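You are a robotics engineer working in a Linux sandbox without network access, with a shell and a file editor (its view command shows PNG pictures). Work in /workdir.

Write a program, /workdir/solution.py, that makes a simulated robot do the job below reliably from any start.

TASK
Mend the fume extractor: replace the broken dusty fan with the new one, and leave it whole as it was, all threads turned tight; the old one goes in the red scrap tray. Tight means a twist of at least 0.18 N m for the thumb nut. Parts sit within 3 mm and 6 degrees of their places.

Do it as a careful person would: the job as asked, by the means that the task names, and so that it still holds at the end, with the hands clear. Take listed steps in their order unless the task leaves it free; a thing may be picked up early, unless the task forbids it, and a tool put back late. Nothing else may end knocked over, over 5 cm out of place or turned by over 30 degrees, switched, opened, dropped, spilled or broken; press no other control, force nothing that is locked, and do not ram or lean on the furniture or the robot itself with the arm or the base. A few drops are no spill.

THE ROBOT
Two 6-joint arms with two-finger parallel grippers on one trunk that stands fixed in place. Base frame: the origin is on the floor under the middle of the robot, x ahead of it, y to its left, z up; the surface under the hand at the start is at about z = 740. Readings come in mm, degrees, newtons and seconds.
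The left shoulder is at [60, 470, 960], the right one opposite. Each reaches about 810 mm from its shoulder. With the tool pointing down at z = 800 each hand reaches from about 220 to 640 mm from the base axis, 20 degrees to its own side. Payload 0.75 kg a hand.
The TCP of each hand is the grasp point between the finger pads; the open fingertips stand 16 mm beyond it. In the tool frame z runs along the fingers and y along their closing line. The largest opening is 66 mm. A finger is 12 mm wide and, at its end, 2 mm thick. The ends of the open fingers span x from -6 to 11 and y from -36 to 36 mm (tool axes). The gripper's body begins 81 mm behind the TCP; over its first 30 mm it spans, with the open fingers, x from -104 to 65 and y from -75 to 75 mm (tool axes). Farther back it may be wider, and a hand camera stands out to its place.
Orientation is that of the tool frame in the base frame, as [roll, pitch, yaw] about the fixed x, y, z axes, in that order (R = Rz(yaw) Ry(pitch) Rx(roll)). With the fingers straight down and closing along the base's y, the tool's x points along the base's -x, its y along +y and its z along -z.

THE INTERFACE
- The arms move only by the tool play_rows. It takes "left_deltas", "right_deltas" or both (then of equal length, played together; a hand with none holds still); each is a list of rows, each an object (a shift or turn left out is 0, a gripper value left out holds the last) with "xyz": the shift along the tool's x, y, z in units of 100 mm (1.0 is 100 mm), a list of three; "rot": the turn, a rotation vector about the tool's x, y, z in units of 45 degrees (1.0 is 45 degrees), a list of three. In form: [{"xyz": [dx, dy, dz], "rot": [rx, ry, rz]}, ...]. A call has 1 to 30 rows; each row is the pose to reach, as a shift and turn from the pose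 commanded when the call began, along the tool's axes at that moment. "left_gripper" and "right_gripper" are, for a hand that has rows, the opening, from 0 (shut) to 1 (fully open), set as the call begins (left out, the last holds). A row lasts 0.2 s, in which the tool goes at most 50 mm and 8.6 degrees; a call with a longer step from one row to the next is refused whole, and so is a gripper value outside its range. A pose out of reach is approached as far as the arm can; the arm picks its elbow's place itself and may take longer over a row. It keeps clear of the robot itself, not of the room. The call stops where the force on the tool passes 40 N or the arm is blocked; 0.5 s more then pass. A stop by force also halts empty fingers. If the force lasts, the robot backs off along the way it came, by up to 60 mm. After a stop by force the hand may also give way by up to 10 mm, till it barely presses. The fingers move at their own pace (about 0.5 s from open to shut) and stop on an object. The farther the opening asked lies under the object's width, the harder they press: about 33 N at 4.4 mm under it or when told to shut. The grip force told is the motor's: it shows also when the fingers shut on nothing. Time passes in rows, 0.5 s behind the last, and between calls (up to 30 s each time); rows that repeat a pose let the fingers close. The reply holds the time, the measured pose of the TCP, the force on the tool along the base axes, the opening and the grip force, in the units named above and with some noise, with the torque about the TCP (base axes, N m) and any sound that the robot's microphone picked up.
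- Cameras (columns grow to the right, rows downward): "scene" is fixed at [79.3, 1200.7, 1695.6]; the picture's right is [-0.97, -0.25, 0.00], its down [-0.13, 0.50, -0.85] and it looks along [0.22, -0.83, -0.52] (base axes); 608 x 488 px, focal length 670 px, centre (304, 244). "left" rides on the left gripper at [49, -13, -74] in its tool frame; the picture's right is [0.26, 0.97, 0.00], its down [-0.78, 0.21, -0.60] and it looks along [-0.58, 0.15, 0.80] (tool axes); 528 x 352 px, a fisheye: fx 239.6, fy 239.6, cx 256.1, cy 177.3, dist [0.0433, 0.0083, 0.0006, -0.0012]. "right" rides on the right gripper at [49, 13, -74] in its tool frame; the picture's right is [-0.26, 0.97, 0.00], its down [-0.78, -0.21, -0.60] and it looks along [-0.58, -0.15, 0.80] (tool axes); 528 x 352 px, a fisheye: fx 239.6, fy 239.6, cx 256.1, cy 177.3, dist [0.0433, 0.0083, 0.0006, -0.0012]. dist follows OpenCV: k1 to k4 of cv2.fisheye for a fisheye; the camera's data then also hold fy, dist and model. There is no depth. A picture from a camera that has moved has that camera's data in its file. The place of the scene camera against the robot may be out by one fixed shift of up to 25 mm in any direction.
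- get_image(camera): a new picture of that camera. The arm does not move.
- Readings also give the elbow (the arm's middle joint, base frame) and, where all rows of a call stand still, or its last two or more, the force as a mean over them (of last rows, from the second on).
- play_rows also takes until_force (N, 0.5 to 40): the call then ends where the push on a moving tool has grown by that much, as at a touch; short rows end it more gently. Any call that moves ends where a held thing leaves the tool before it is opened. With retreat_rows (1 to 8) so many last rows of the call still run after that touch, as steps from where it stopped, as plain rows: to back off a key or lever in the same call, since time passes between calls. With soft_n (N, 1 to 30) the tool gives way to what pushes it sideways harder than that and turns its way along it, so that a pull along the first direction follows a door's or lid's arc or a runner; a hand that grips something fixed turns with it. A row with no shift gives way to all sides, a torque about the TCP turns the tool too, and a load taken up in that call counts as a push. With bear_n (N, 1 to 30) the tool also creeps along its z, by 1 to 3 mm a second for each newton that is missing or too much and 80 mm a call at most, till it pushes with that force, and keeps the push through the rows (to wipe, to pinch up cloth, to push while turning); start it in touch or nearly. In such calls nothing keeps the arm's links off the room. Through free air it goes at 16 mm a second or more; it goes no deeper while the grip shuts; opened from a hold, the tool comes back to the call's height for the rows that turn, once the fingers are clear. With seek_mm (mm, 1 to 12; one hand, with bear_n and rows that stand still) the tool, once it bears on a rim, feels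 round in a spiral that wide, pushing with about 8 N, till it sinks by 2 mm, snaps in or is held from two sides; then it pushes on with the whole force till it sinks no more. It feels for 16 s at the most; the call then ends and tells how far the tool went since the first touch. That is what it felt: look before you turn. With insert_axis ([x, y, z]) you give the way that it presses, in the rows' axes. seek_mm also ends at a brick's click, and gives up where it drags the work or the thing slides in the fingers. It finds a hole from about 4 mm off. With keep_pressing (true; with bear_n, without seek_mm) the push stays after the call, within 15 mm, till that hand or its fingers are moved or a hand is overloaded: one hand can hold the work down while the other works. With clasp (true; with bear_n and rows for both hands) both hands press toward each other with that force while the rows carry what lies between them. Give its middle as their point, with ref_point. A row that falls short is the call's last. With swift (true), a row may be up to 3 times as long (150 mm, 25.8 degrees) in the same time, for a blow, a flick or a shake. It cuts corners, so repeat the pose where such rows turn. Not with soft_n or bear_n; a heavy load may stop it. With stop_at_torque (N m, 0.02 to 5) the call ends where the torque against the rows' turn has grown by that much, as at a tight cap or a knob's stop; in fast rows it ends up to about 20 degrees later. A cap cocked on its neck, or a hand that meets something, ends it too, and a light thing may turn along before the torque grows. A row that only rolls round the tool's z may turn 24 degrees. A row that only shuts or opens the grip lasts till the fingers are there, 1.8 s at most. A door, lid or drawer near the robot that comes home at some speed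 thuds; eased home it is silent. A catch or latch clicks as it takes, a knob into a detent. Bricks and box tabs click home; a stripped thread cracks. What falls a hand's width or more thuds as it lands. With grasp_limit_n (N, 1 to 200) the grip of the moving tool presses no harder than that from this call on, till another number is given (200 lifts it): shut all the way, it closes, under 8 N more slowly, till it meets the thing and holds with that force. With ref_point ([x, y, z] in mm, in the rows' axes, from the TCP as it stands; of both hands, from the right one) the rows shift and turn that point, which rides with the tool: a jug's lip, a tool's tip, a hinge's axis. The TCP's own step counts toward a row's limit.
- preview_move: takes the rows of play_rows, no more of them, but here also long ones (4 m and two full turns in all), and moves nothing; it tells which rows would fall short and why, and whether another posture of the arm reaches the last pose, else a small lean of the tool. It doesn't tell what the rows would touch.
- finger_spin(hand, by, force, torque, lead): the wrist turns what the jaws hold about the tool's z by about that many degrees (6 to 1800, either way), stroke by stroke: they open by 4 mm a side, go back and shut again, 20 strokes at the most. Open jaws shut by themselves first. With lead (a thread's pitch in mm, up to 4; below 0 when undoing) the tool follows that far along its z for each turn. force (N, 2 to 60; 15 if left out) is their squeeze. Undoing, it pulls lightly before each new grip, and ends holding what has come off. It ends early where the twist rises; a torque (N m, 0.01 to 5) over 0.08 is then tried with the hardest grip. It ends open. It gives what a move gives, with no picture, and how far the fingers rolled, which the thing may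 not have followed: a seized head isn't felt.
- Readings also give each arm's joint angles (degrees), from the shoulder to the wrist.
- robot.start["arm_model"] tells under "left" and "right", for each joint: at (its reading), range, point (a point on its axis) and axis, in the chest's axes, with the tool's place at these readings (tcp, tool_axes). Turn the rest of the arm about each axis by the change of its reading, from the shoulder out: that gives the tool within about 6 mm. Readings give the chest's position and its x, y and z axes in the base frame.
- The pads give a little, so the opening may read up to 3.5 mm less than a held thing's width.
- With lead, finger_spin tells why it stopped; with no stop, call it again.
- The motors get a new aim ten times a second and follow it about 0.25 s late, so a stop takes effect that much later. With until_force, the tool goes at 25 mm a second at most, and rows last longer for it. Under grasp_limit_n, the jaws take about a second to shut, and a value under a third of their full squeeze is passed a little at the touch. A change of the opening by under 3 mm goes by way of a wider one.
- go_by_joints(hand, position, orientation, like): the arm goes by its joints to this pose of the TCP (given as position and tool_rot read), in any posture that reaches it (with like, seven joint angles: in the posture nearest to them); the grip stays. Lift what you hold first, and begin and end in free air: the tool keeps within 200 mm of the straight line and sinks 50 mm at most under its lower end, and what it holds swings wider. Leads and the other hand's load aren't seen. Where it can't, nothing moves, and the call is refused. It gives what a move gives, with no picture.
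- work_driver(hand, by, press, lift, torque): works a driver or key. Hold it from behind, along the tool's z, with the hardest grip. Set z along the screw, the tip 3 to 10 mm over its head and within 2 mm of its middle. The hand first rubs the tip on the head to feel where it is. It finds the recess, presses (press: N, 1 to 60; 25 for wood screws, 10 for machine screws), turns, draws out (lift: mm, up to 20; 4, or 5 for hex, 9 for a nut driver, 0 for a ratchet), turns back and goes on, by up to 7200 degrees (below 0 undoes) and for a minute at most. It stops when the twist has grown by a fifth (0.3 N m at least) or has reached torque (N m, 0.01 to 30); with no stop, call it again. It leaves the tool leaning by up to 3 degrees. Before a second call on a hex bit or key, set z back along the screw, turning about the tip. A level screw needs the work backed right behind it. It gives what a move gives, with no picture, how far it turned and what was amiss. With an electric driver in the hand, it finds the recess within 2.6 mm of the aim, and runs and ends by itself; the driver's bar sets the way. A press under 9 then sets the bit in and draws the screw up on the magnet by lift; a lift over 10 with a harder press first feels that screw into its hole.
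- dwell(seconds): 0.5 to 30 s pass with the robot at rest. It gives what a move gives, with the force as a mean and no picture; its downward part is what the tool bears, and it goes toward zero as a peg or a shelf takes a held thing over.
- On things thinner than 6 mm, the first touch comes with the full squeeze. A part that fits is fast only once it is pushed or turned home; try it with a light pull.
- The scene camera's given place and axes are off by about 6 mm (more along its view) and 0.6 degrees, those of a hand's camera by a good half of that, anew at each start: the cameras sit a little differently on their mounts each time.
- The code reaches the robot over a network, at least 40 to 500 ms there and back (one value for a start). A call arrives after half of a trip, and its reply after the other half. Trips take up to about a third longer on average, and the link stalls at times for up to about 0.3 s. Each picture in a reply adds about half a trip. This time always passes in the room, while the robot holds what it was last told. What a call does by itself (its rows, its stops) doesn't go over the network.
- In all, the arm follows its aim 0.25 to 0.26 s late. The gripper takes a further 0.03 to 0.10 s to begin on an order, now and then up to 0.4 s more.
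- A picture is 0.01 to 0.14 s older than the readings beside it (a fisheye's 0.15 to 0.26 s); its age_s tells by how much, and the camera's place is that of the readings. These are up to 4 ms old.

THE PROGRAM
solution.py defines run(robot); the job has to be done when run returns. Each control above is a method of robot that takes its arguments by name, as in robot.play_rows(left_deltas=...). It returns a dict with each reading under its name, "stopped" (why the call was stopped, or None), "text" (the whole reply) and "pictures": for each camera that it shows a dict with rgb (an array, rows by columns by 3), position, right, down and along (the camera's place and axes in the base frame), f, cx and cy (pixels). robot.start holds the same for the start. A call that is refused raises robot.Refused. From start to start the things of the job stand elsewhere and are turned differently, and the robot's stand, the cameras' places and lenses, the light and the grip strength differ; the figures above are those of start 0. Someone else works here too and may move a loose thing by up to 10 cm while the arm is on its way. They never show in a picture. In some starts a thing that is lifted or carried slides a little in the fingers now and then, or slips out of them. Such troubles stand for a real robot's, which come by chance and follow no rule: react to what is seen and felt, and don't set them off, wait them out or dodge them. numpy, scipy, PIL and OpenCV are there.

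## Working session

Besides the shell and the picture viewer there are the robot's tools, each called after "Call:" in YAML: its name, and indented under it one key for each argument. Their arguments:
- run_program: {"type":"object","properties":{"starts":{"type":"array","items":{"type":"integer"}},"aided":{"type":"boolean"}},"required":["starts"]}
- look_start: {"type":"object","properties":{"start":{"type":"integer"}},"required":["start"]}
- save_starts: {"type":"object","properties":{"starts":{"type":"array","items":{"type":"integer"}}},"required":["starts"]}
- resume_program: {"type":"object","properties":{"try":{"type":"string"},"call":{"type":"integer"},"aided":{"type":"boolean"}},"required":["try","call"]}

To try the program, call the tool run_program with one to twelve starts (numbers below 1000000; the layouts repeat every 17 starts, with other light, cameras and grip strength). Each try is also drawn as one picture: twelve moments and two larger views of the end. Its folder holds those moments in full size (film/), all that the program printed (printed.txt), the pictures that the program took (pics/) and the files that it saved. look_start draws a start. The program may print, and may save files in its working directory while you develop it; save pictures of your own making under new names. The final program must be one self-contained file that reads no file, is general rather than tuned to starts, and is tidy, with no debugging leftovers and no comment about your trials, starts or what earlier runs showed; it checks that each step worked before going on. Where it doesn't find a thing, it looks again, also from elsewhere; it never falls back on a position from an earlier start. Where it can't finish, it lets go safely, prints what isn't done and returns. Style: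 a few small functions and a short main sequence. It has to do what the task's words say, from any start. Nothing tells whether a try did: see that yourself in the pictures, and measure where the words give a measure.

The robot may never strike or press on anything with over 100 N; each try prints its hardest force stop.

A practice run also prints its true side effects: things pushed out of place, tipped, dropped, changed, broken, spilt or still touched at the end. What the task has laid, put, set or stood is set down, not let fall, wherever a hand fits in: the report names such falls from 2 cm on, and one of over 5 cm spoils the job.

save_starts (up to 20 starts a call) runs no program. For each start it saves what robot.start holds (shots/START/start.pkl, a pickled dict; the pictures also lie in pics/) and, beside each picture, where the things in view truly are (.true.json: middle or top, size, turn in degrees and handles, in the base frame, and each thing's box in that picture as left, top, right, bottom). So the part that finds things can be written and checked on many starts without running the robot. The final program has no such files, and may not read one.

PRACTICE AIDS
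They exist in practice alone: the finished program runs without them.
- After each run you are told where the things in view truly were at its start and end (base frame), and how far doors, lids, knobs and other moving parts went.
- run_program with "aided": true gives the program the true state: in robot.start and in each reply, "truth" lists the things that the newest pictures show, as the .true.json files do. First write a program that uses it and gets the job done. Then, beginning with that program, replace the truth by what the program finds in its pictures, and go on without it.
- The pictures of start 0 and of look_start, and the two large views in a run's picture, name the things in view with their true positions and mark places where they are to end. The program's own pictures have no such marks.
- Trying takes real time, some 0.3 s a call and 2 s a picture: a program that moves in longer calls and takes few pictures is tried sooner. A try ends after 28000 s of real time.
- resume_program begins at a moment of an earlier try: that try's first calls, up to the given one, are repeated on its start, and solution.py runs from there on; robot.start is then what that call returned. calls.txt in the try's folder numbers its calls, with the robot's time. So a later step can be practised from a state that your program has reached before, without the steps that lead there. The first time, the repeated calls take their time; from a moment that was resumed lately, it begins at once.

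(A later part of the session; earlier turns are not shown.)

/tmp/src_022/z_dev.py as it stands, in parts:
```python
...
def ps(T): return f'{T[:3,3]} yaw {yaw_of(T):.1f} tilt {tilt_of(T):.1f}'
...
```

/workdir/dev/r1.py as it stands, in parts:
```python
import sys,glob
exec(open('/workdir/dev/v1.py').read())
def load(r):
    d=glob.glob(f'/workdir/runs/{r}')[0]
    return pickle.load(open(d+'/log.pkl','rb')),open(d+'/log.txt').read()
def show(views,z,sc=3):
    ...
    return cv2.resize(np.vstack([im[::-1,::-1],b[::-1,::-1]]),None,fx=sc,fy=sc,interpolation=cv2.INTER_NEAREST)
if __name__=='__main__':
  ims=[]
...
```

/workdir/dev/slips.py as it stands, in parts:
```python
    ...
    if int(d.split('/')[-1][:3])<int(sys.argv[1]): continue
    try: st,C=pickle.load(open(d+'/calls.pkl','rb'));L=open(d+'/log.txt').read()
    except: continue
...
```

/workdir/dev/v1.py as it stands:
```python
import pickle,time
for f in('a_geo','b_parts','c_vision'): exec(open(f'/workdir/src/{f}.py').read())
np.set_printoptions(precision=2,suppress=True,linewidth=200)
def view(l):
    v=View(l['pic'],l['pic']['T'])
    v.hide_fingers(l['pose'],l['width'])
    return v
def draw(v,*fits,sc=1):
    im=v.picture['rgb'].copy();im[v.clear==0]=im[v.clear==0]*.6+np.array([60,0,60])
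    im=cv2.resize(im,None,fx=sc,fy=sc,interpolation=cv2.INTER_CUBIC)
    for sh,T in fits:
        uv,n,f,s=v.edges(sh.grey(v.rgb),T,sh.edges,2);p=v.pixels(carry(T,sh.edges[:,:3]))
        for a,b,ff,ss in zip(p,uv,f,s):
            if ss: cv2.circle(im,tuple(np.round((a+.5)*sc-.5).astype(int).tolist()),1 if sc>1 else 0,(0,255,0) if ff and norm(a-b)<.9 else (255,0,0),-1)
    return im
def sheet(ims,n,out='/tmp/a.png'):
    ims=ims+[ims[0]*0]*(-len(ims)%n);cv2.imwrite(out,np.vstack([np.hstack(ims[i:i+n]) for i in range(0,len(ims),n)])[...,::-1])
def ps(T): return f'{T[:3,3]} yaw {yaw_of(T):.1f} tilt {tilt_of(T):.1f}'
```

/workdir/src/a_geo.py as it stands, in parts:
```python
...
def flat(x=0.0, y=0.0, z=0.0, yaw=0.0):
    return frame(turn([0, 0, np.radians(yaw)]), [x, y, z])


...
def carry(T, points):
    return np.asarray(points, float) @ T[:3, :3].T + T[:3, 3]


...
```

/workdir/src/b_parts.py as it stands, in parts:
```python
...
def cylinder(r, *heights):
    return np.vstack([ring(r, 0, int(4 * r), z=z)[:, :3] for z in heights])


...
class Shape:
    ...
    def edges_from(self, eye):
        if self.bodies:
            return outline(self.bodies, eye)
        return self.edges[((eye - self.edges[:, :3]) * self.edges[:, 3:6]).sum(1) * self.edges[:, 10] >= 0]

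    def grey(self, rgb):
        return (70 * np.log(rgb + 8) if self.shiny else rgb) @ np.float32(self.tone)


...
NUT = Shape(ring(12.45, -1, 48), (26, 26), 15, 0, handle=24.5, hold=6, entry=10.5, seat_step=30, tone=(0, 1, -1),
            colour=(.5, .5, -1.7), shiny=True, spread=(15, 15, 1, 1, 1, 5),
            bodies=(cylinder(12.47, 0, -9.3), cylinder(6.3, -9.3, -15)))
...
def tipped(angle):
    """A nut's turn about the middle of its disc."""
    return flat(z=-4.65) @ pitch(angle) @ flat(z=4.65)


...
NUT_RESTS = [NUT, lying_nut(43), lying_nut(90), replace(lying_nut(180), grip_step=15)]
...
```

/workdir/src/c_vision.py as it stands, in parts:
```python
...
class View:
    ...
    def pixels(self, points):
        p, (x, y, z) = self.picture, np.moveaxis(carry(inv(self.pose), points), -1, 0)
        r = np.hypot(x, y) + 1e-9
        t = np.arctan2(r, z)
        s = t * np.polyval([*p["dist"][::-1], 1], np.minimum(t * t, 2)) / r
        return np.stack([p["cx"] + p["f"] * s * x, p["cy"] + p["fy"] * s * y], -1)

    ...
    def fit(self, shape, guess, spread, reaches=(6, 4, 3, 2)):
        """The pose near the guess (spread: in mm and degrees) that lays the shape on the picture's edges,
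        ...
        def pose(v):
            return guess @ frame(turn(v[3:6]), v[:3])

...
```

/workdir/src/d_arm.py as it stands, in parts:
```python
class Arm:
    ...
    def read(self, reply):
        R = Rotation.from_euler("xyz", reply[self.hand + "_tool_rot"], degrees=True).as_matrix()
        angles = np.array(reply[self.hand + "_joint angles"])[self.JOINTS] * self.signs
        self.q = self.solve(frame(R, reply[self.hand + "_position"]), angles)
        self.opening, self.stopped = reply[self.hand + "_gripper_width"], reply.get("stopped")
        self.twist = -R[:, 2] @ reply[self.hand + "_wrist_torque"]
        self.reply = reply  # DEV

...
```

```bash
cd /workdir; for s in 9 16 3; do echo == $s; awk '/DROP/{p=1} p' runs/023_start$s/log.txt | grep -v "T thumb nut \[.* 829.0\]" | cut -c1-200 | head -90; done
```

```text
== 9
== 16
[202] DROP 35.80
[214] examine [ 483.68 -387.03  739.12] yaw 11.1 tilt 0.0 53.839764 [ 472. -392.]
[214]   lies 0.0 [ 472.88 -389.79  754.12] 2 0.47; 43 [ 472.44 -389.85  755.67] -150 0.48; 90 [ 471.6  -388.19  756.24] -59 0.34; 180 [ 474.55 -390.77  748.42] -1 0.44;
[214]    T thumb nut [470.0, -390.0, 747.0] -58.00 0 [740.0, 755.0]
[229] upright 43 False [ 265.01 -697.4   739.12] yaw 1.1 tilt 0.0
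[230] plan thumb nut 597 0 roll -19.28 130.94 [ 265.01 -697.4   755.67] yaw 1.1 tilt 0.0
[234]   see thumb nut [ 472.1  -389.89  755.67] -153 0 0.56; [ 471.55 -390.16  755.67] -151 0 0.56;
[235]   grip at [ 0.13  0.47 -0.67] [-0.01 -0.32  0.2  -0.04 -0.28  0.24]
[241]   set t 407.40 [ 263.62 -698.06  761.36] F [-2.4, 0.5, 11.1] M [0.06, 0.09, -0.07] w 23.90 lag [ 0.21  0.29  0.1  -0.04 -0.69 -0.02]
[253] examine [ 265.01 -697.4   739.12] yaw -48.0 tilt 0.0 39.854137 [ 264. -700.]
[253]   lies 0.0 [ 262.17 -697.89  754.12] -1 0.62; 43 [ 261.98 -697.42  755.67] 64 0.51; 90 [ 262.13 -696.17  756.24] -90 0.34; 180 [ 262.97 -699.64  748.42] -1 0.40;
[253]    T thumb nut [260.0, -697.0, 747.0] 106.00 0 [740.0, 755.0]
[262] examine [ 262.17 -697.89  739.12] yaw -48.4 tilt 0.0 39.286346 [ 264. -704.]
[262]   lies 0.0 [ 262.24 -698.09  754.12] 1 0.64; 43 [ 262.   -697.69  755.67] 148 0.52; 90 [ 262.61 -696.47  756.24] -121 0.31; 180 [ 263.02 -699.95  748.42] -0 0.37;
[262]    T thumb nut [260.0, -697.0, 747.0] 106.00 0 [740.0, 755.0]
[263] plan thumb nut 597 0 roll -4.84 -4.84 [ 262.24 -698.09  754.12] yaw 1.4 tilt 0.0
[267]   see thumb nut [ 262.18 -698.06  753.79] -1 0 0.68; [ 262.2  -698.08  753.75] -1 0 0.68;
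[268]   grip at [ 0.55 -0.29  0.38] [-0.22 -0.08 -0.58  0.08  0.05 -0.15]
[272] DROP 34.12
[284] examine [ 480.03 -387.24  739.12] yaw 11.1 tilt 0.0 56.563053 [ 480. -392.]
[284]   lies 0.0 [ 479.92 -390.07  754.12] 1 0.38; 43 [ 478.02 -389.85  755.67] 2 0.45; 90 [ 478.11 -390.01  756.24] 2 0.42; 180 [ 480.9  -390.04  748.42] 1 0.15;
[284]    T thumb nut [473.0, -390.0, 750.0] -103.00 44 [733.0, 768.0]
[299] upright 43 False [ 439.58 -699.49  739.12] yaw 15.1 tilt 0.0
[300] plan thumb nut 597 0 roll 9.18 -46.24 [ 439.58 -699.49  755.67] yaw 15.1 tilt 0.0
[304]   see thumb nut [ 477.83 -390.    755.67] 12 1 0.66; [ 478.04 -389.86  755.67] 10 1 0.61;
[305]   grip at [ 0.6  -0.24  0.23] [-0.08 -0.27  0.12  0.1  -0.1  -0.08]
[310]   set t 521.80 [ 438.5  -699.95  761.22] F [-2.7, 1.4, 5.4] M [0.07, 0.09, -0.02] w 25.00 lag [ 0.08 -0.13 -0.05  0.14 -0.56 -0.11]
[322] examine [ 439.58 -699.49  739.12] yaw -31.2 tilt 0.0 38.165703 [ 440. -700.]
[322]   lies 0.0 [ 438.68 -700.88  754.12] 4 0.29; 43 [ 438.42 -699.8   755.67] 4 0.36; 90 [ 437.71 -699.77  756.24] 1 0.28; 180 [ 438.75 -703.35  748.42] -2 0.15;
[322]    T thumb nut [434.0, -700.0, 750.0] -101.00 44 [733.0, 768.0]
[322] upright 43 True [ 439.58 -699.49  739.12] yaw 15.1 tilt 0.0
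[323] plan thumb nut 597 8 roll -32.82 143.16 [ 442.64 -698.67  752.87] yaw -164.9 tilt 43.0
[327]   see thumb nut [ 437.97 -700.01  755.67] 10 0 0.54; [ 437.99 -700.04  755.67] 10 0 0.48;
[328]   grip at [-0.14 -0.58 -0.32] [ 0.13 -0.48  0.46 -0.02 -0.52 -0.21]
[334]   set t 569.40 [ 445.17 -697.7   756.67] F [2.1, 0.2, 3.0] M [0.08, 0.03, 0.02] w 25.30 lag [ 0.05 -0.32  0.07 -0.08  0.18  0.27]
[347] examine [ 442.64 -698.67  739.12] yaw -30.9 tilt 0.0 36.353947 [ 444. -700.]
[347]   lies 0.0 [ 438.93 -698.31  754.12] 1 0.49; 43 [ 438.88 -697.96  755.67] 92 0.44; 90 [ 438.96 -696.52  756.24] -90 0.29; 180 [ 439.31 -700.73  748.42] -0 0.34;
[347]    T thumb nut [436.0, -698.0, 747.0] 74.00 0 [740.0, 755.0]
[347] cpu 38.80
== 3
[259] DROP 47.06
[271] examine [ 482.7  -223.07  739.24] yaw 30.3 tilt 0.0 0.0 [ 140. -900.]
[275]   see extractor [284.71 -71.37 820.51] -37 0 0.88; [284.71 -71.37 820.51] -37 0 0.88;
[307] examine [ 388.   -204.    739.24] yaw 39.1 tilt 0.0 52.94268 [ 392. -200.]
[307]   lies 0.0 [ 387.68 -203.84  754.24] -2 0.47; 43 [ 387.65 -204.5   755.8 ] 150 0.47; 90 [ 386.77 -203.79  756.36] -27 0.41; 180 [ 390.36 -203.77  748.54] -0 0.50;
[307]    T thumb nut [397.0, -208.0, 747.0] 57.00 0 [740.0, 755.0]
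[322] upright 180 False [ 318.71 -372.22  739.24] yaw -52.9 tilt 0.0
[323] plan thumb nut 597 0 roll 1.74 -16.41 [ 318.71 -372.22  748.54] yaw -52.9 tilt 0.0
[329]   see thumb nut [ 389.84 -203.39  748.54] -53 0 0.41; [ 389.96 -203.69  748.55] -53 0 0.39;
[329] TROUBLE the thumb nut is not where it was
[343] examine [ 390.36 -203.77  739.24] yaw 38.9 tilt 0.0 52.064846 [ 392. -200.]
[343]   lies 0.0 [ 388.21 -203.98  754.24] -2 0.42; 43 [ 388.39 -204.65  755.8 ] -94 0.48; 90 [ 386.95 -203.76  756.36] -27 0.36; 180 [ 390.29 -203.5   748.54] -1 0.52;
[343]    T thumb nut [397.0, -208.0, 747.0] 57.00 0 [740.0, 755.0]
[358] upright 180 False [ 322.81 -372.14  739.24] yaw -52.9 tilt 0.0
[359] plan thumb nut 597 0 roll 1.86 -16.61 [ 322.81 -372.14  748.54] yaw -52.9 tilt 0.0
[363]   see thumb nut [ 389.53 -203.2   748.55] -56 0 0.51; [ 389.55 -203.16  748.55] -55 0 0.42;
[366]   grip at [-0.28  0.28 -0.71] [ 0.08 -1.47  0.13 -0.02  0.36 -0.18]
[371]   set t 549.40 [ 323.85 -373.66  757.43] F [-1.7, -0.7, 6.8] M [-0.07, 0.16, -0.03] w 23.70 lag [-0.07  0.21 -0.53  0.42 -0.07 -0.62]
[383] examine [ 322.81 -372.14  739.24] yaw 20.4 tilt 0.0 40.96776 [ 320. -368.]
[383]   lies 0.0 [ 323.05 -373.95  754.24] -2 0.47; 43 [ 322.57 -374.    755.8 ] 124 0.48; 90 [ 321.94 -373.89  756.36] -32 0.33; 180 [ 325.27 -374.54  748.54] 1 0.46;
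[383]    T thumb nut [330.0, -377.0, 747.0] 72.00 0 [740.0, 755.0]
[383] upright 43 False [ 322.81 -372.14  739.24] yaw -52.9 tilt 0.0
[384] plan thumb nut 597 0 roll -104.28 73.39 [ 322.81 -372.14  755.8 ] yaw -52.9 tilt 0.0
[388]   see thumb nut [ 324.57 -375.38  755.8 ] 126 0 0.42; [ 324.01 -372.31  755.8 ] 121 0 0.35;
[388] TROUBLE the thumb nut is not where it was
[402] examine [ 322.57 -374.    739.24] yaw 20.1 tilt 0.0 41.546463 [ 320. -368.]
[402]   lies 0.0 [ 323.12 -374.37  754.24] -1 0.39; 43 [ 322.25 -373.63  755.8 ] 98 0.44; 90 [ 322.01 -373.85  756.36] -31 0.34; 180 [ 325.29 -374.12  748.54] -1 0.47;
[402]    T thumb nut [330.0, -377.0, 747.0] 72.00 0 [740.0, 755.0]
[417] upright 180 False [ 429.22 -218.39  739.24] yaw -55.2 tilt 0.0
[418] plan thumb nut 597 0 roll 0.12 14.52 [ 429.22 -218.39  748.54] yaw -55.2 tilt 0.0
[422]   see thumb nut [ 325.14 -374.31  748.55] -52 0 0.63; [ 325.9  -374.4   748.54] -57 0 0.56;
[423]   grip at [-0.39 -0.53  1.39] [-0.08  0.    0.26  0.22 -0.59 -0.69]
[428]   set t 633.60 [ 428.55 -219.1   757.54] F [0.6, -0.3, 4.1] M [-0.06, 0.12, -0.05] w 24.70 lag [ 0.16 -0.44  0.39  0.01 -0.78 -0.06]
[441] examine [ 429.22 -218.39  739.24] yaw 34.3 tilt 0.0 50.67124 [ 432. -216.]
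[441]   lies 0.0 [ 426.63 -220.04  754.24] -1 0.52; 43 [ 426.61 -220.77  755.8 ] -122 0.53; 90 [ 425.7  -219.97  756.36] -28 0.38; 180 [ 429.02 -220.12  748.54] 1 0.46;
[441]    T thumb nut [435.0, -223.0, 747.0] 69.00 0 [740.0, 755.0]
[441] upright 43 False [ 429.22 -218.39  739.24] yaw -55.2 tilt 0.0
[442] plan thumb nut 597 0 roll -23.51 -90.48 [ 429.22 -218.39  755.8 ] yaw -55.2 tilt 0.0
[446]   see thumb nut [ 426.17 -221.07  755.8 ] -115 0 0.66; [ 426.45 -220.77  755.8 ] -118 0 0.61;
[447]   grip at [0.47 0.3  2.05] [-0.2  -0.4   0.43  0.06 -0.5  -0.35]
[452]   set t 672.40 [ 428.9  -218.06  763.21] F [-4.8, -3.6, 3.6] M [-0.06, 0.1, -0.02] w 23.90 lag [ 0.    0.08 -0.85  0.09 -0.02 -0.03]
[464] examine [ 429.22 -218.39  739.24] yaw 34.3 tilt 0.0 54.266323 [ 432. -220.]
[464]   lies 0.0 [ 427.86 -217.11  754.24] 2 0.44; 43 [ 427.71 -217.45  755.8 ] 149 0.51; 90 [ 426.92 -217.    756.36] -28 0.35; 180 [ 430.01 -217.01  748.54] 0 0.50;
[464]    T thumb nut [437.0, -220.0, 747.0] 128.00 0 [740.0, 755.0]
[464] upright 43 False [ 429.22 -218.39  739.24] yaw -55.2 tilt 0.0
[465] plan thumb nut 597 0 roll 65.89 -90.48 [ 429.22 -218.39  755.8 ] yaw -55.2 tilt 0.0
[469]   see thumb nut [ 426.6  -215.75  755.8 ] 149 0 0.56; [ 429.37 -217.65  755.8 ] 140 0 0.44;
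[470]   grip at [-0.78 -0.35  1.02] [ 0.21 -0.23  0.34 -0.08 -0.68  0.11]
[476]   set t 718.60 [ 430.13 -218.86  762.27] F [-4.7, -2.4, 3.8] M [-0.06, 0.13, 0.01] w 24.30 lag [ 0.04  0.18 -0.87 -0.26 -0.13  0.27]
[488] examine [ 429.22 -218.39  739.24] yaw 34.3 tilt 0.0 53.724197 [ 428. -220.]
[488]   lies 0.0 [ 428.07 -216.89  754.24] -0 0.43; 43 [ 428.21 -217.84  755.8 ] -123 0.45; 90 [ 426.99 -216.7   756.36] -27 0.35; 180 [ 430.49 -216.89  748.54] -0 0.54;
[488]    T thumb nut [437.0, -220.0, 747.0] -76.00 0 [740.0, 755.0]
[488] upright 180 True [ 429.22 -218.39  739.24] yaw -55.2 tilt 0.0
[489] plan thumb nut 597 40 roll -107.13 72.30 [ 431.84 -222.16  753.14] yaw 124.8 tilt 80.0
[494]   see thumb nut [ 429.65 -217.85  748.54] -56 0 0.40; [ 433.49 -224.89  748.54] -55 0 0.00;
[494] TROUBLE the thumb nut is not where it was
[509] examine [ 430.49 -216.89  739.24] yaw 34.4 tilt 0.0 54.69461 [ 428. -220.]
[509]   lies 0.0 [ 428.   -217.02  754.24] 3 0.42; 43 [ 427.72 -217.22  755.8 ] 149 0.46; 90 [ 426.44 -216.45  756.36] -27 0.31; 180 [ 429.86 -216.7   748.54] 1 0.50;
[509]    T thumb nut [437.0, -220.0, 747.0] -76.00 0 [740.0, 755.0]
[524] upright 180 False [ 319.49 -375.63  739.24] yaw -53.6 tilt 0.0
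[525] plan thumb nut 597 0 roll 13.02 -1.39 [ 319.49 -375.63  748.54] yaw -53.6 tilt 0.0
[529]   see thumb nut [ 429.41 -217.01  748.55] -55 0 0.34; [ 429.43 -216.95  748.55] -49 0 0.31;
[529] TROUBLE the thumb nut is not where it was
[543] examine [ 429.86 -216.7   739.24] yaw 34.4 tilt 0.0 53.193813 [ 428. -220.]
[543]   lies 0.0 [ 428.15 -217.18  754.24] 1 0.39; 43 [ 427.99 -217.49  755.8 ] 148 0.49; 90 [ 427.   -217.11  756.36] -28 0.31; 180 [ 430.49 -217.43  748.54] 1 0.52;
[543]    T thumb nut [437.0, -220.0, 747.0] -76.00 0 [740.0, 755.0]
[558] upright 180 False [ 319.49 -375.63  739.24] yaw -53.6 tilt 0.0
[559] plan thumb nut 597 0 roll 12.90 -1.39 [ 319.49 -375.63  748.54] yaw -53.6 tilt 0.0
[564]   see thumb nut [ 429.38 -216.69  748.55] -51 0 0.51; [ 429.46 -216.73  748.55] -56 0 0.44;
[565]   grip at [ 0.46 -0.11  0.16] [ 0.03 -0.12 -0.04 -0.25 -0.17  0.1 ]
[571]   set t 855.10 [ 319.22 -375.42  757.93] F [0.3, -1.9, 10.0] M [-0.02, 0.2, 0.02] w 24.60 lag [ 0.27  0.28 -0.09 -0.73  0.09  0.81]
[583] examine [ 319.49 -375.63  739.24] yaw 20.0 tilt 0.0 38.147095 [ 320. -368.]
[583]   lies 0.0 [ 318.06 -375.27  754.24] -1 0.52; 43 [ 317.47 -375.77  755.8 ] 123 0.43; 90 [ 316.79 -375.76  756.36] -31 0.29; 180 [ 320.32 -375.67  748.54] -1 0.51;
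[583]    T thumb nut [325.0, -379.0, 747.0] -80.00 0 [740.0, 755.0]
[592] examine [ 318.06 -375.27  739.24] yaw 20.2 tilt 0.0 39.42376 [ 320. -368.]
[592]   lies 0.0 [ 317.96 -375.34  754.24] -1 0.43; 43 [ 317.16 -375.06  755.8 ] 98 0.47; 90 [ 316.72 -375.32  756.36] -31 0.31; 180 [ 320.04 -375.95  748.54] -0 0.41;
[592]    T thumb nut [325.0, -379.0, 747.0] -80.00 0 [740.0, 755.0]
[607] upright 43 False [ 420.76 -218.72  739.24] yaw -54.8 tilt 0.0
[608] plan thumb nut 597 0 roll -77.63 89.67 [ 420.76 -218.72  755.8 ] yaw -54.8 tilt 0.0
[612]   see thumb nut [ 318.93 -377.36  755.8 ] 97 0 0.41; [ 318.87 -375.03  755.8 ] 98 0 0.32;
[612] TROUBLE the thumb nut is not where it was
[624] examine [ 317.16 -375.06  739.24] yaw 20.3 tilt 0.0 38.068604 [ 324. -372.]
[624]   lies 0.0 [ 318.28 -375.63  754.24] -1 0.38; 43 [ 318.14 -376.64  755.8 ] -124 0.40; 90 [ 317.44 -377.18  756.36] 93 0.27; 180 [ 320.35 -376.21  748.54] -0 0.39;
[624]    T thumb nut [325.0, -379.0, 747.0] -80.00 0 [740.0, 755.0]
[639] upright 43 False [ 424.99 -218.55  739.24] yaw -55.0 tilt 0.0
[640] plan thumb nut 597 0 roll -35.78 -90.41 [ 424.99 -218.55  755.8 ] yaw -55.0 tilt 0.0
[645]   see thumb nut [ 317.93 -376.85  755.8 ] -115 0 0.73; [ 317.79 -377.    755.8 ] -115 0 0.68;
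[646]   grip at [-0.63  0.85 -1.49] [ 0.12 -0.23  0.2  -0.29 -0.13  0.2 ]
[653]   set t 968.60 [ 424.58 -216.97  761.96] F [-4.3, -3.7, 5.8] M [-0.07, 0.18, -0.01] w 24.00 lag [ 0.18  0.04 -0.56  0.06 -0.44  0.01]
[665] examine [ 424.99 -218.55  739.24] yaw 34.6 tilt 0.0 54.054314 [ 424. -220.]
```

```bash
cd /workdir; grep -v "T thumb nut \[.* 829.0\]" runs/023_start9/log.txt | awk '/STEP|lowered/{p=1} p' | cut -c1-200 | head -30; cat > dev/n1.py <<'E'
import re,sys,glob
exec(open('/workdir/dev/v1.py').read())
def cases(pat):
    for d in sorted(glob.glob(f'/workdir/runs/{pat}')):
        L=pickle.load(open(d+'/log.pkl','rb'));t=open(d+'/log.txt').read();st,C=pickle.load(open(d+'/calls.pkl','rb'))
        for m in re.finditer(r'\[(\d+)\] examine \[(.*?)\] .*\[(.*?)\]\n\[\d+\]   lies \S+ \[(.*?)\]',t):
            c=int(m[1]);p=np.array(m[4].split(),float);ls=[l for l in L if l['call']<=c][-3:]
            tr=[x for l in ls for x in C[l['call']-1][1].get('truth',[]) if 'nut' in x['name'] and norm(np.array(x['centre'][:2])-p[:2])<25]
            yield d.split('/')[-1],c,ls,p,tr[0] if tr else None
def crop(v,p,r=24,sc=5):
    u=np.round(v.pixels(np.array(p))).astype(int);im=np.pad(v.picture['rgb'],((r,r),(r,r),(0,0)))[u[1]:u[1]+2*r,u[0]:u[0]+2*r]
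    return cv2.resize(im,(2*r*sc,2*r*sc),interpolation=cv2.INTER_CUBIC)
if __name__=='__main__':
    ims=[]
    for d,c,ls,p,tr in list(cases(sys.argv[1]))[int(sys.argv[2]):int(sys.argv[3])]:
        for l in ls:
            im=crop(view(l),p-[0,0,6],sc=4);cv2.putText(im,f"{d[9:]}:{c} t{tr and tr['tilt']}",(3,14),0,.5,(255,255,255),1);ims.append(im)
    sheet(ims,9)
E
python3 dev/n1.py '023*' 0 15
```

```text
[168] lowered thumb nut [-0.17  0.56 -0.84] yaw 0.3 tilt 2.2
[172]   see thumb nut [ 448.83 -412.49  755.02] -119 1 0.68; [ 448.83 -412.49  755.02] -119 1 0.68;
[182] examine [ 448.83 -412.49  740.58] yaw 8.4 tilt 0.0 50.447525 [ 448. -408.]
[182]   lies 0.0 [ 448.73 -412.57  755.58] -2 0.58; 43 [ 448.   -412.33  757.13] -178 0.60; 90 [ 447.99 -410.99  757.7 ] -93 0.42; 180 [ 450.71 -413.4   749.88] 2 0.30;
[182]    T thumb nut [448.0, -412.0, 747.0] -114.00 0 [740.0, 755.0]
[197] upright 43 False [ 318.82 -355.95  740.58] yaw 73.6 tilt 0.0
[198] plan thumb nut 597 0 roll 6.59 130.19 [ 318.82 -355.95  757.13] yaw 73.6 tilt 0.0
[202]   see thumb nut [ 448.08 -412.54  757.13] -176 0 0.66; [ 448.05 -412.6   757.13] -174 0 0.56;
[203]   grip at [-0.71 -0.55 -0.78] [-0.17 -0.15  0.17  0.08 -0.21 -0.35]
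[208]   set t 358.70 [ 318.59 -354.84  761.66] F [0.0, -0.7, 7.9] M [-0.09, 0.05, 0.03] w 24.10 lag [-0.23  0.34 -0.09  0.36  0.22 -0.39]
[220] examine [ 318.82 -355.95  740.58] yaw 23.8 tilt 0.0 40.80044 [ 320. -360.]
[220]   lies 0.0 [ 317.05 -357.3   755.58] -0 0.47; 43 [ 317.03 -357.44  757.13] 150 0.49; 90 [ 315.96 -357.97  757.7 ] 34 0.36; 180 [ 319.58 -358.2   749.88] 0 0.41;
[220]    T thumb nut [317.0, -357.0, 747.0] 137.00 0 [740.0, 755.0]
[220] upright 43 False [ 318.82 -355.95  740.58] yaw 73.6 tilt 0.0
[221] plan thumb nut 597 0 roll -125.87 -49.81 [ 318.82 -355.95  757.13] yaw 73.6 tilt 0.0
[225]   see thumb nut [ 317.34 -355.44  757.13] 147 0 0.49; [ 318.76 -357.26  757.14] 144 0 0.44;
[226]   grip at [ 0.57 -0.51  0.22] [-0.07  0.13  0.1   0.02 -0.07  0.15]
[231]   set t 405.70 [ 318.81 -357.15  762.66] F [0.7, -1.1, 12.7] M [-0.02, 0.16, -0.01] w 24.70 lag [-0.03  0.19  0.34  0.14 -0.54 -0.42]
[243] examine [ 318.82 -355.95  740.58] yaw 23.8 tilt 0.0 51.40743 [ 324. -360.]
[243]   lies 0.0 [ 318.84 -358.44  755.58] 3 0.47; 43 [ 318.17 -357.86  757.13] 179 0.49; 90 [ 320.02 -359.12  757.7 ] 150 0.27; 180 [ 321.02 -359.5   749.88] -1 0.36;
[243]    T thumb nut [318.0, -358.0, 747.0] 64.00 0 [740.0, 755.0]
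[243] upright 43 False [ 318.82 -355.95  740.58] yaw 73.6 tilt 0.0
[244] plan thumb nut 597 0 roll 24.52 130.19 [ 318.82 -355.95  757.13] yaw 73.6 tilt 0.0
[248]   see thumb nut [ 317.67 -357.61  757.13] -177 0 0.73; [ 317.6  -357.6   757.13] -177 0 0.71;
[250]   grip at [ 0.53  0.45 -1.58] [ 0.14 -1.86  0.17 -0.58  0.09  0.75]
[255]   set t 451.20 [ 319.2  -355.75  761.46] F [-5.0, -2.7, 5.7] M [0.0, 0.12, 0.03] w 24.70 lag [-0.12  0.26 -0.69  0.32 -0.07 -0.15]
[267] examine [ 318.82 -355.95  740.58] yaw 23.8 tilt 0.0 41.12556 [ 328. -360.]
[267]   lies 0.0 [ 318.76 -357.41  755.58] 1 0.47; 43 [ 318.23 -357.04  757.13] -178 0.55; 90 [ 319.44 -355.82  757.7 ] -132 0.29; 180 [ 321.29 -358.53  749.88] 0 0.31;
[267]    T thumb nut [318.0, -357.0, 747.0] -46.00 0 [740.0, 755.0]
[267] upright 43 False [ 318.82 -355.95  740.58] yaw 73.6 tilt 0.0
```

View /tmp/a.png

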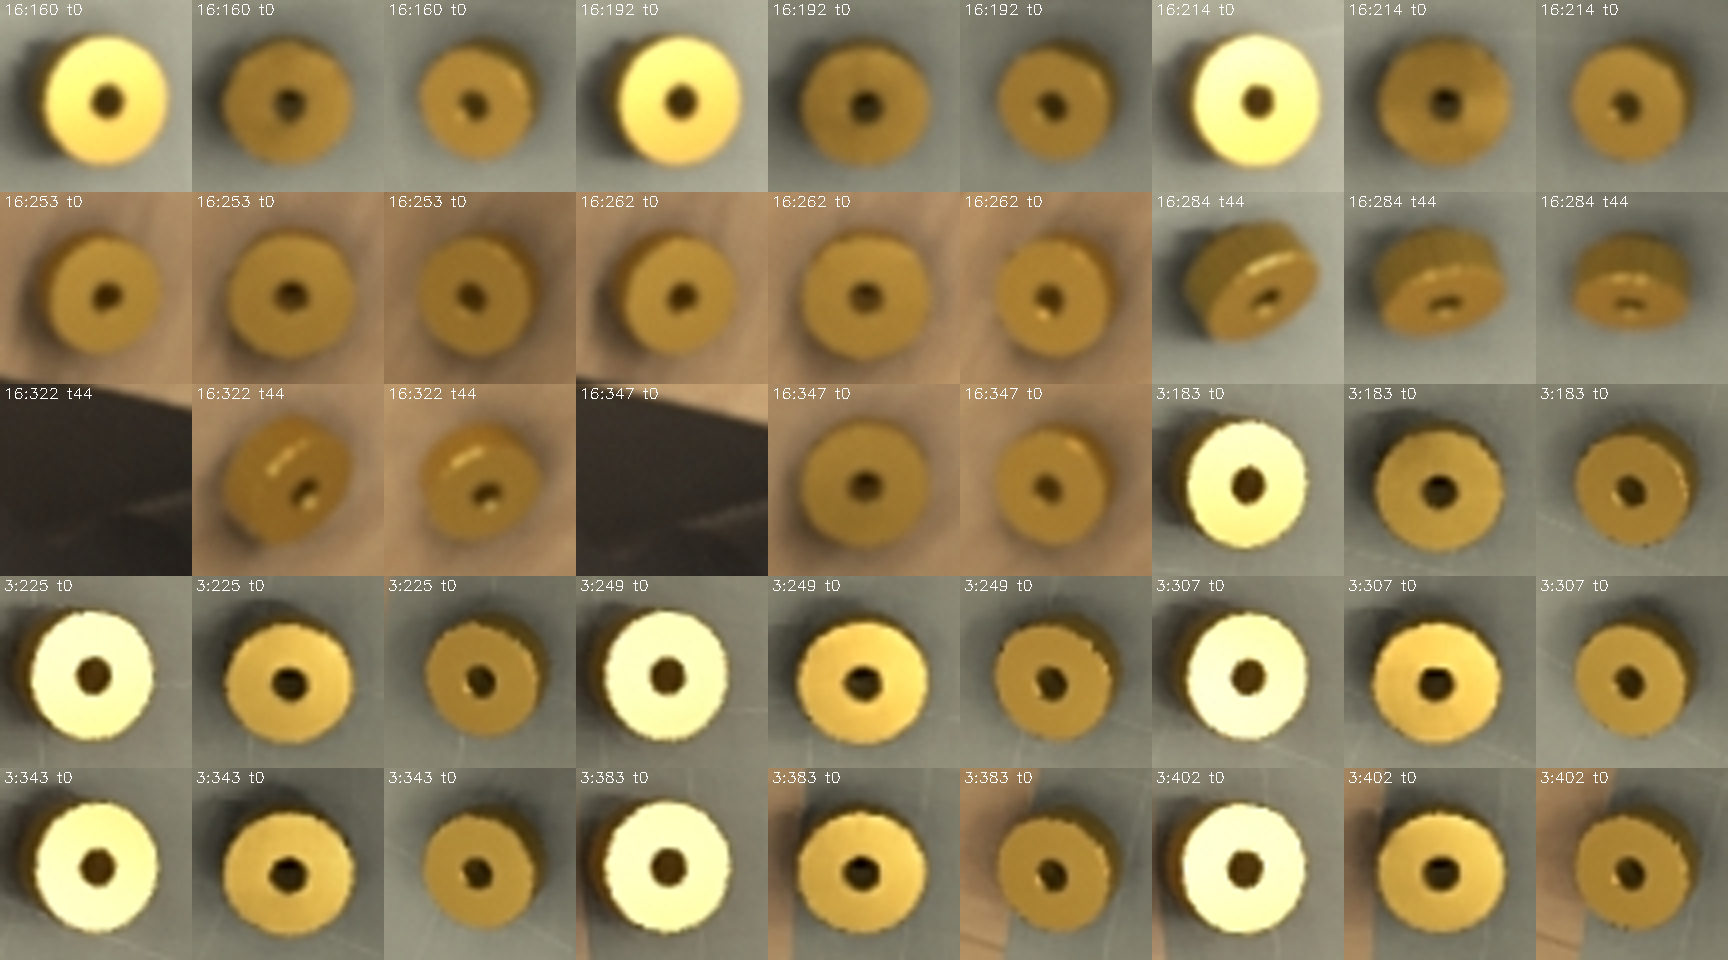

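```bash
cd /workdir; cat > dev/n2.py <<'E'
exec(open('/workdir/dev/n1.py').read().split("if __name__")[0])
def hole(view,shape,T):
    F=T@tipped(shape.tilt);eye=carry(inv(F),view.pose[:3,3])
    z=0 if eye[2]>-7.5 else -15
    g=[np.mean(map_coordinates(view.rgb[...,1],view.pixels(carry(F,cylinder(r,z))).T[::-1],order=1)) for r in(2,4.6)]
    return (1-g[0]/g[1])*(abs(eye[2]+7.5)>.25*norm(eye))
n=0
for d,c,ls,p,tr in cases(sys.argv[1]):
    V=[view(l) for l in ls];floor=p[2]-15;s='';t0=time.time()
    for sh in NUT_RESTS:
        best=(-9,)
        for yaw in range(0,360,30 if sh.tilt%180 else 360):
            fs=[v.fit(sh,flat(*p[:2],floor+sh.depth,yaw),(8,8,.02,.1,.1,1)) for v in V]
            q=np.mean([q for T,q in fs]);h=np.mean([hole(v,sh,T)*(q>0) for v,(T,q) in zip(V,fs)])
            best=max(best,(q+h,q,h,yaw))
        s+=f' | {sh.tilt}: {best[0]:.2f} q{best[1]:.2f} h{best[2]:.2f} y{best[3]}'
    print(d,c,tr and tr['tilt'],s,round(time.time()-t0,1))
E
python3 dev/n2.py '023*'
```

```text
023_start16 160 0  | 0.0: 1.05 q0.56 h0.48 y0 | 43: 0.85 q0.58 h0.27 y120 | 90: 0.46 q0.46 h-0.00 y180 | 180: 0.83 q0.64 h0.18 y0 1.3
023_start16 192 0  | 0.0: 1.11 q0.59 h0.52 y0 | 43: 0.92 q0.64 h0.28 y120 | 90: 0.46 q0.46 h-0.00 y330 | 180: 0.85 q0.64 h0.21 y0 1.2
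023_start16 214 0  | 0.0: 1.04 q0.54 h0.49 y0 | 43: 0.88 q0.58 h0.30 y120 | 90: 0.44 q0.43 h0.01 y150 | 180: 0.76 q0.55 h0.21 y0 1.2
023_start16 253 0  | 0.0: 1.12 q0.65 h0.47 y0 | 43: 0.92 q0.73 h0.19 y90 | 90: 0.47 q0.46 h0.01 y120 | 180: 0.71 q0.58 h0.13 y0 1.4
023_start16 262 0  | 0.0: 1.13 q0.69 h0.45 y0 | 43: 0.87 q0.69 h0.18 y120 | 90: 0.44 q0.45 h-0.00 y330 | 180: 0.71 q0.60 h0.11 y0 1.1
023_start16 284 44  | 0.0: 0.56 q0.38 h0.18 y0 | 43: 0.62 q0.47 h0.15 y0 | 90: 0.40 q0.40 h0.00 y0 | 180: 0.61 q0.47 h0.13 y0 1.2
023_start16 322 44  | 0.0: 0.38 q0.28 h0.10 y0 | 43: 0.51 q0.31 h0.19 y30 | 90: 0.29 q0.22 h0.07 y30 | 180: 0.39 q0.36 h0.03 y0 1.0
023_start16 347 0  | 0.0: 0.80 q0.49 h0.31 y0 | 43: 0.62 q0.50 h0.12 y120 | 90: 0.33 q0.35 h-0.02 y270 | 180: 0.50 q0.39 h0.11 y0 1.0
023_start3 183 0  | 0.0: 1.30 q0.68 h0.62 y0 | 43: 0.96 q0.79 h0.17 y210 | 90: 0.48 q0.47 h0.01 y210 | 180: 0.78 q0.64 h0.14 y0 1.4
023_start3 225 0  | 0.0: 1.23 q0.60 h0.63 y0 | 43: 1.01 q0.50 h0.51 y30 | 90: 0.46 q0.43 h0.03 y240 | 180: 0.71 q0.56 h0.15 y0 1.3
023_start3 249 0  | 0.0: 1.24 q0.61 h0.63 y0 | 43: 0.94 q0.46 h0.49 y30 | 90: 0.49 q0.45 h0.04 y270 | 180: 0.72 q0.54 h0.18 y0 1.4
023_start3 307 0  | 0.0: 1.24 q0.58 h0.66 y0 | 43: 1.00 q0.52 h0.47 y30 | 90: 0.50 q0.44 h0.06 y240 | 180: 0.73 q0.58 h0.15 y0 1.3
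023_start3 343 0  | 0.0: 1.26 q0.58 h0.69 y0 | 43: 0.95 q0.51 h0.44 y60 | 90: 0.50 q0.44 h0.06 y240 | 180: 0.69 q0.50 h0.19 y0 1.5
023_start3 383 0  | 0.0: 1.23 q0.60 h0.62 y0 | 43: 0.95 q0.63 h0.32 y270 | 90: 0.50 q0.40 h0.10 y210 | 180: 0.72 q0.56 h0.15 y0 1.8
023_start3 402 0  | 0.0: 1.25 q0.64 h0.61 y0 | 43: 0.84 q0.55 h0.29 y270 | 90: 0.50 q0.47 h0.03 y150 | 180: 0.75 q0.59 h0.15 y0 1.5
023_start3 441 0  | 0.0: 1.26 q0.63 h0.63 y0 | 43: 0.93 q0.52 h0.41 y30 | 90: 0.44 q0.45 h-0.01 y180 | 180: 0.72 q0.59 h0.14 y0 1.1
023_start3 464 0  | 0.0: 1.30 q0.67 h0.64 y0 | 43: 0.91 q0.47 h0.44 y30 | 90: 0.46 q0.39 h0.07 y210 | 180: 0.77 q0.61 h0.16 y0 1.2
023_start3 488 0  | 0.0: 1.30 q0.65 h0.65 y0 | 43: 0.94 q0.55 h0.39 y60 | 90: 0.51 q0.48 h0.03 y240 | 180: 0.76 q0.61 h0.15 y0 1.3
023_start3 509 0  | 0.0: 1.35 q0.69 h0.66 y0 | 43: 0.95 q0.52 h0.43 y30 | 90: 0.47 q0.41 h0.06 y210 | 180: 0.79 q0.63 h0.16 y0 1.2
023_start3 543 0  | 0.0: 1.27 q0.64 h0.63 y0 | 43: 0.91 q0.69 h0.22 y240 | 90: 0.50 q0.43 h0.07 y210 | 180: 0.74 q0.57 h0.17 y0 1.2
023_start3 583 0  | 0.0: 1.18 q0.56 h0.63 y0 | 43: 0.87 q0.55 h0.32 y270 | 90: 0.50 q0.41 h0.09 y210 | 180: 0.74 q0.56 h0.18 y0 1.3
023_start3 592 0  | 0.0: 1.23 q0.62 h0.61 y0 | 43: 0.83 q0.55 h0.28 y270 | 90: 0.49 q0.40 h0.10 y210 | 180: 0.76 q0.58 h0.18 y0 1.4
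023_start3 624 0  | 0.0: 1.22 q0.58 h0.63 y0 | 43: 0.87 q0.57 h0.29 y270 | 90: 0.48 q0.36 h0.13 y210 | 180: 0.77 q0.59 h0.18 y0 1.2
023_start3 665 0  | 0.0: 1.28 q0.67 h0.62 y0 | 43: 0.97 q0.52 h0.45 y30 | 90: 0.49 q0.43 h0.06 y210 | 180: 0.74 q0.58 h0.16 y0 1.4
023_start9 182 0  | 0.0: 1.25 q0.67 h0.57 y0 | 43: 0.98 q0.67 h0.31 y120 | 90: 0.47 q0.46 h0.01 y150 | 180: 0.68 q0.51 h0.17 y0 1.2
023_start9 220 0  | 0.0: 1.26 q0.62 h0.64 y0 | 43: 0.97 q0.48 h0.49 y30 | 90: 0.41 q0.37 h0.05 y180 | 180: 0.69 q0.48 h0.21 y0 1.2
023_start9 243 0  | 0.0: 1.22 q0.57 h0.65 y0 | 43: 0.97 q0.47 h0.50 y30 | 90: 0.40 q0.41 h-0.01 y120 | 180: 0.74 q0.48 h0.26 y0 1.2
023_start9 267 0  | 0.0: 1.23 q0.60 h0.63 y0 | 43: 0.96 q0.45 h0.51 y30 | 90: 0.44 q0.42 h0.02 y270 | 180: 0.66 q0.40 h0.26 y0 1.3
023_start9 291 0  | 0.0: 1.23 q0.58 h0.66 y0 | 43: 1.01 q0.51 h0.50 y30 | 90: 0.47 q0.42 h0.05 y150 | 180: 0.75 q0.53 h0.22 y0 1.6
023_start9 312 0  | 0.0: 1.20 q0.54 h0.65 y0 | 43: 0.93 q0.53 h0.41 y90 | 90: 0.46 q0.41 h0.05 y300 | 180: 0.71 q0.49 h0.22 y0 1.6
023_start9 344 0  | 0.0: 1.17 q0.53 h0.65 y0 | 43: 1.01 q0.48 h0.52 y30 | 90: 0.45 q0.40 h0.05 y300 | 180: 0.80 q0.41 h0.38 y0 1.6
023_start9 383 0  | 0.0: 0.81 q0.45 h0.36 y0 | 43: 0.66 q0.51 h0.15 y90 | 90: 0.32 q0.30 h0.02 y120 | 180: 0.53 q0.38 h0.15 y0 1.1
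023_start9 406 0  | 0.0: 0.79 q0.44 h0.35 y0 | 43: 0.63 q0.47 h0.15 y120 | 90: 0.37 q0.37 h0.00 y150 | 180: 0.55 q0.43 h0.12 y0 1.0
023_start9 431 0  | 0.0: 0.78 q0.45 h0.33 y0 | 43: 0.65 q0.47 h0.18 y120 | 90: 0.32 q0.29 h0.03 y120 | 180: 0.53 q0.37 h0.16 y0 0.9
```

```bash
cd /workdir; cat > dev/n3.py <<'E'
exec(open('/workdir/dev/n1.py').read().split("if __name__")[0])
ims=[]
def show(v,sh,T,r=24,sc=8,tone=False):
    p=T[:3,3]-[0,0,6];u=np.round(v.pixels(p)).astype(int)
    src=v.picture['rgb'] if not tone else np.dstack([np.uint8(np.clip(sh.grey(v.rgb)*2.5+30,0,255))]*3)
    im=cv2.resize(np.pad(src,((r,r),(r,r),(0,0)))[u[1]:u[1]+2*r,u[0]:u[0]+2*r],(2*r*sc,2*r*sc),interpolation=cv2.INTER_CUBIC)
    m=sh.edges_from(carry(inv(T),v.pose[:3,3]))
    for a in v.pixels(carry(T,m[:,:3])): cv2.circle(im,tuple(np.round((a-u+r+.5)*sc-.5).astype(int).tolist()),1,(0,255,255),-1)
    return im
for d,c,ls,p,tr in cases('023_start16'):
    if c not in (284,322,160): continue
    sh=NUT_RESTS[1] if c>200 else NUT
    for l in ls:
        v=view(l);T,q=v.fit(sh,flat(*p[:2],p[2]-15+sh.depth,10),(8,8,.02,.1,.1,3));print(c,ps(T),q)
        if q: ims+=[show(v,sh,T,sc=6),show(v,sh,T,sc=6,tone=True)]
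sheet(ims,6)
E
python3 dev/n3.py
```

```text
160 [ 480.69 -387.86  754.12] yaw 10.1 tilt 0.0 0.5932203389830508
160 [ 480.26 -388.64  754.12] yaw 9.7 tilt 0.0 0.6440677966101694
160 [ 480.89 -388.25  754.12] yaw 11.6 tilt 0.0 0.5423728813559322
284 [ 477.82 -390.87  755.67] yaw 13.7 tilt 0.0 0.39655172413793105
284 [ 478.19 -390.16  755.67] yaw 9.9 tilt 0.0 0.423728813559322
284 [ 478.27 -388.78  755.67] yaw 6.4 tilt 0.0 0.5081967213114754
322 [ 438.68 -700.88  755.68] yaw 10.0 tilt 0.0 0.0
322 [ 437.19 -700.37  755.68] yaw 12.8 tilt 0.0 0.5849056603773585
322 [ 438.7  -699.5   755.67] yaw 9.0 tilt 0.0 0.6949152542372882
```

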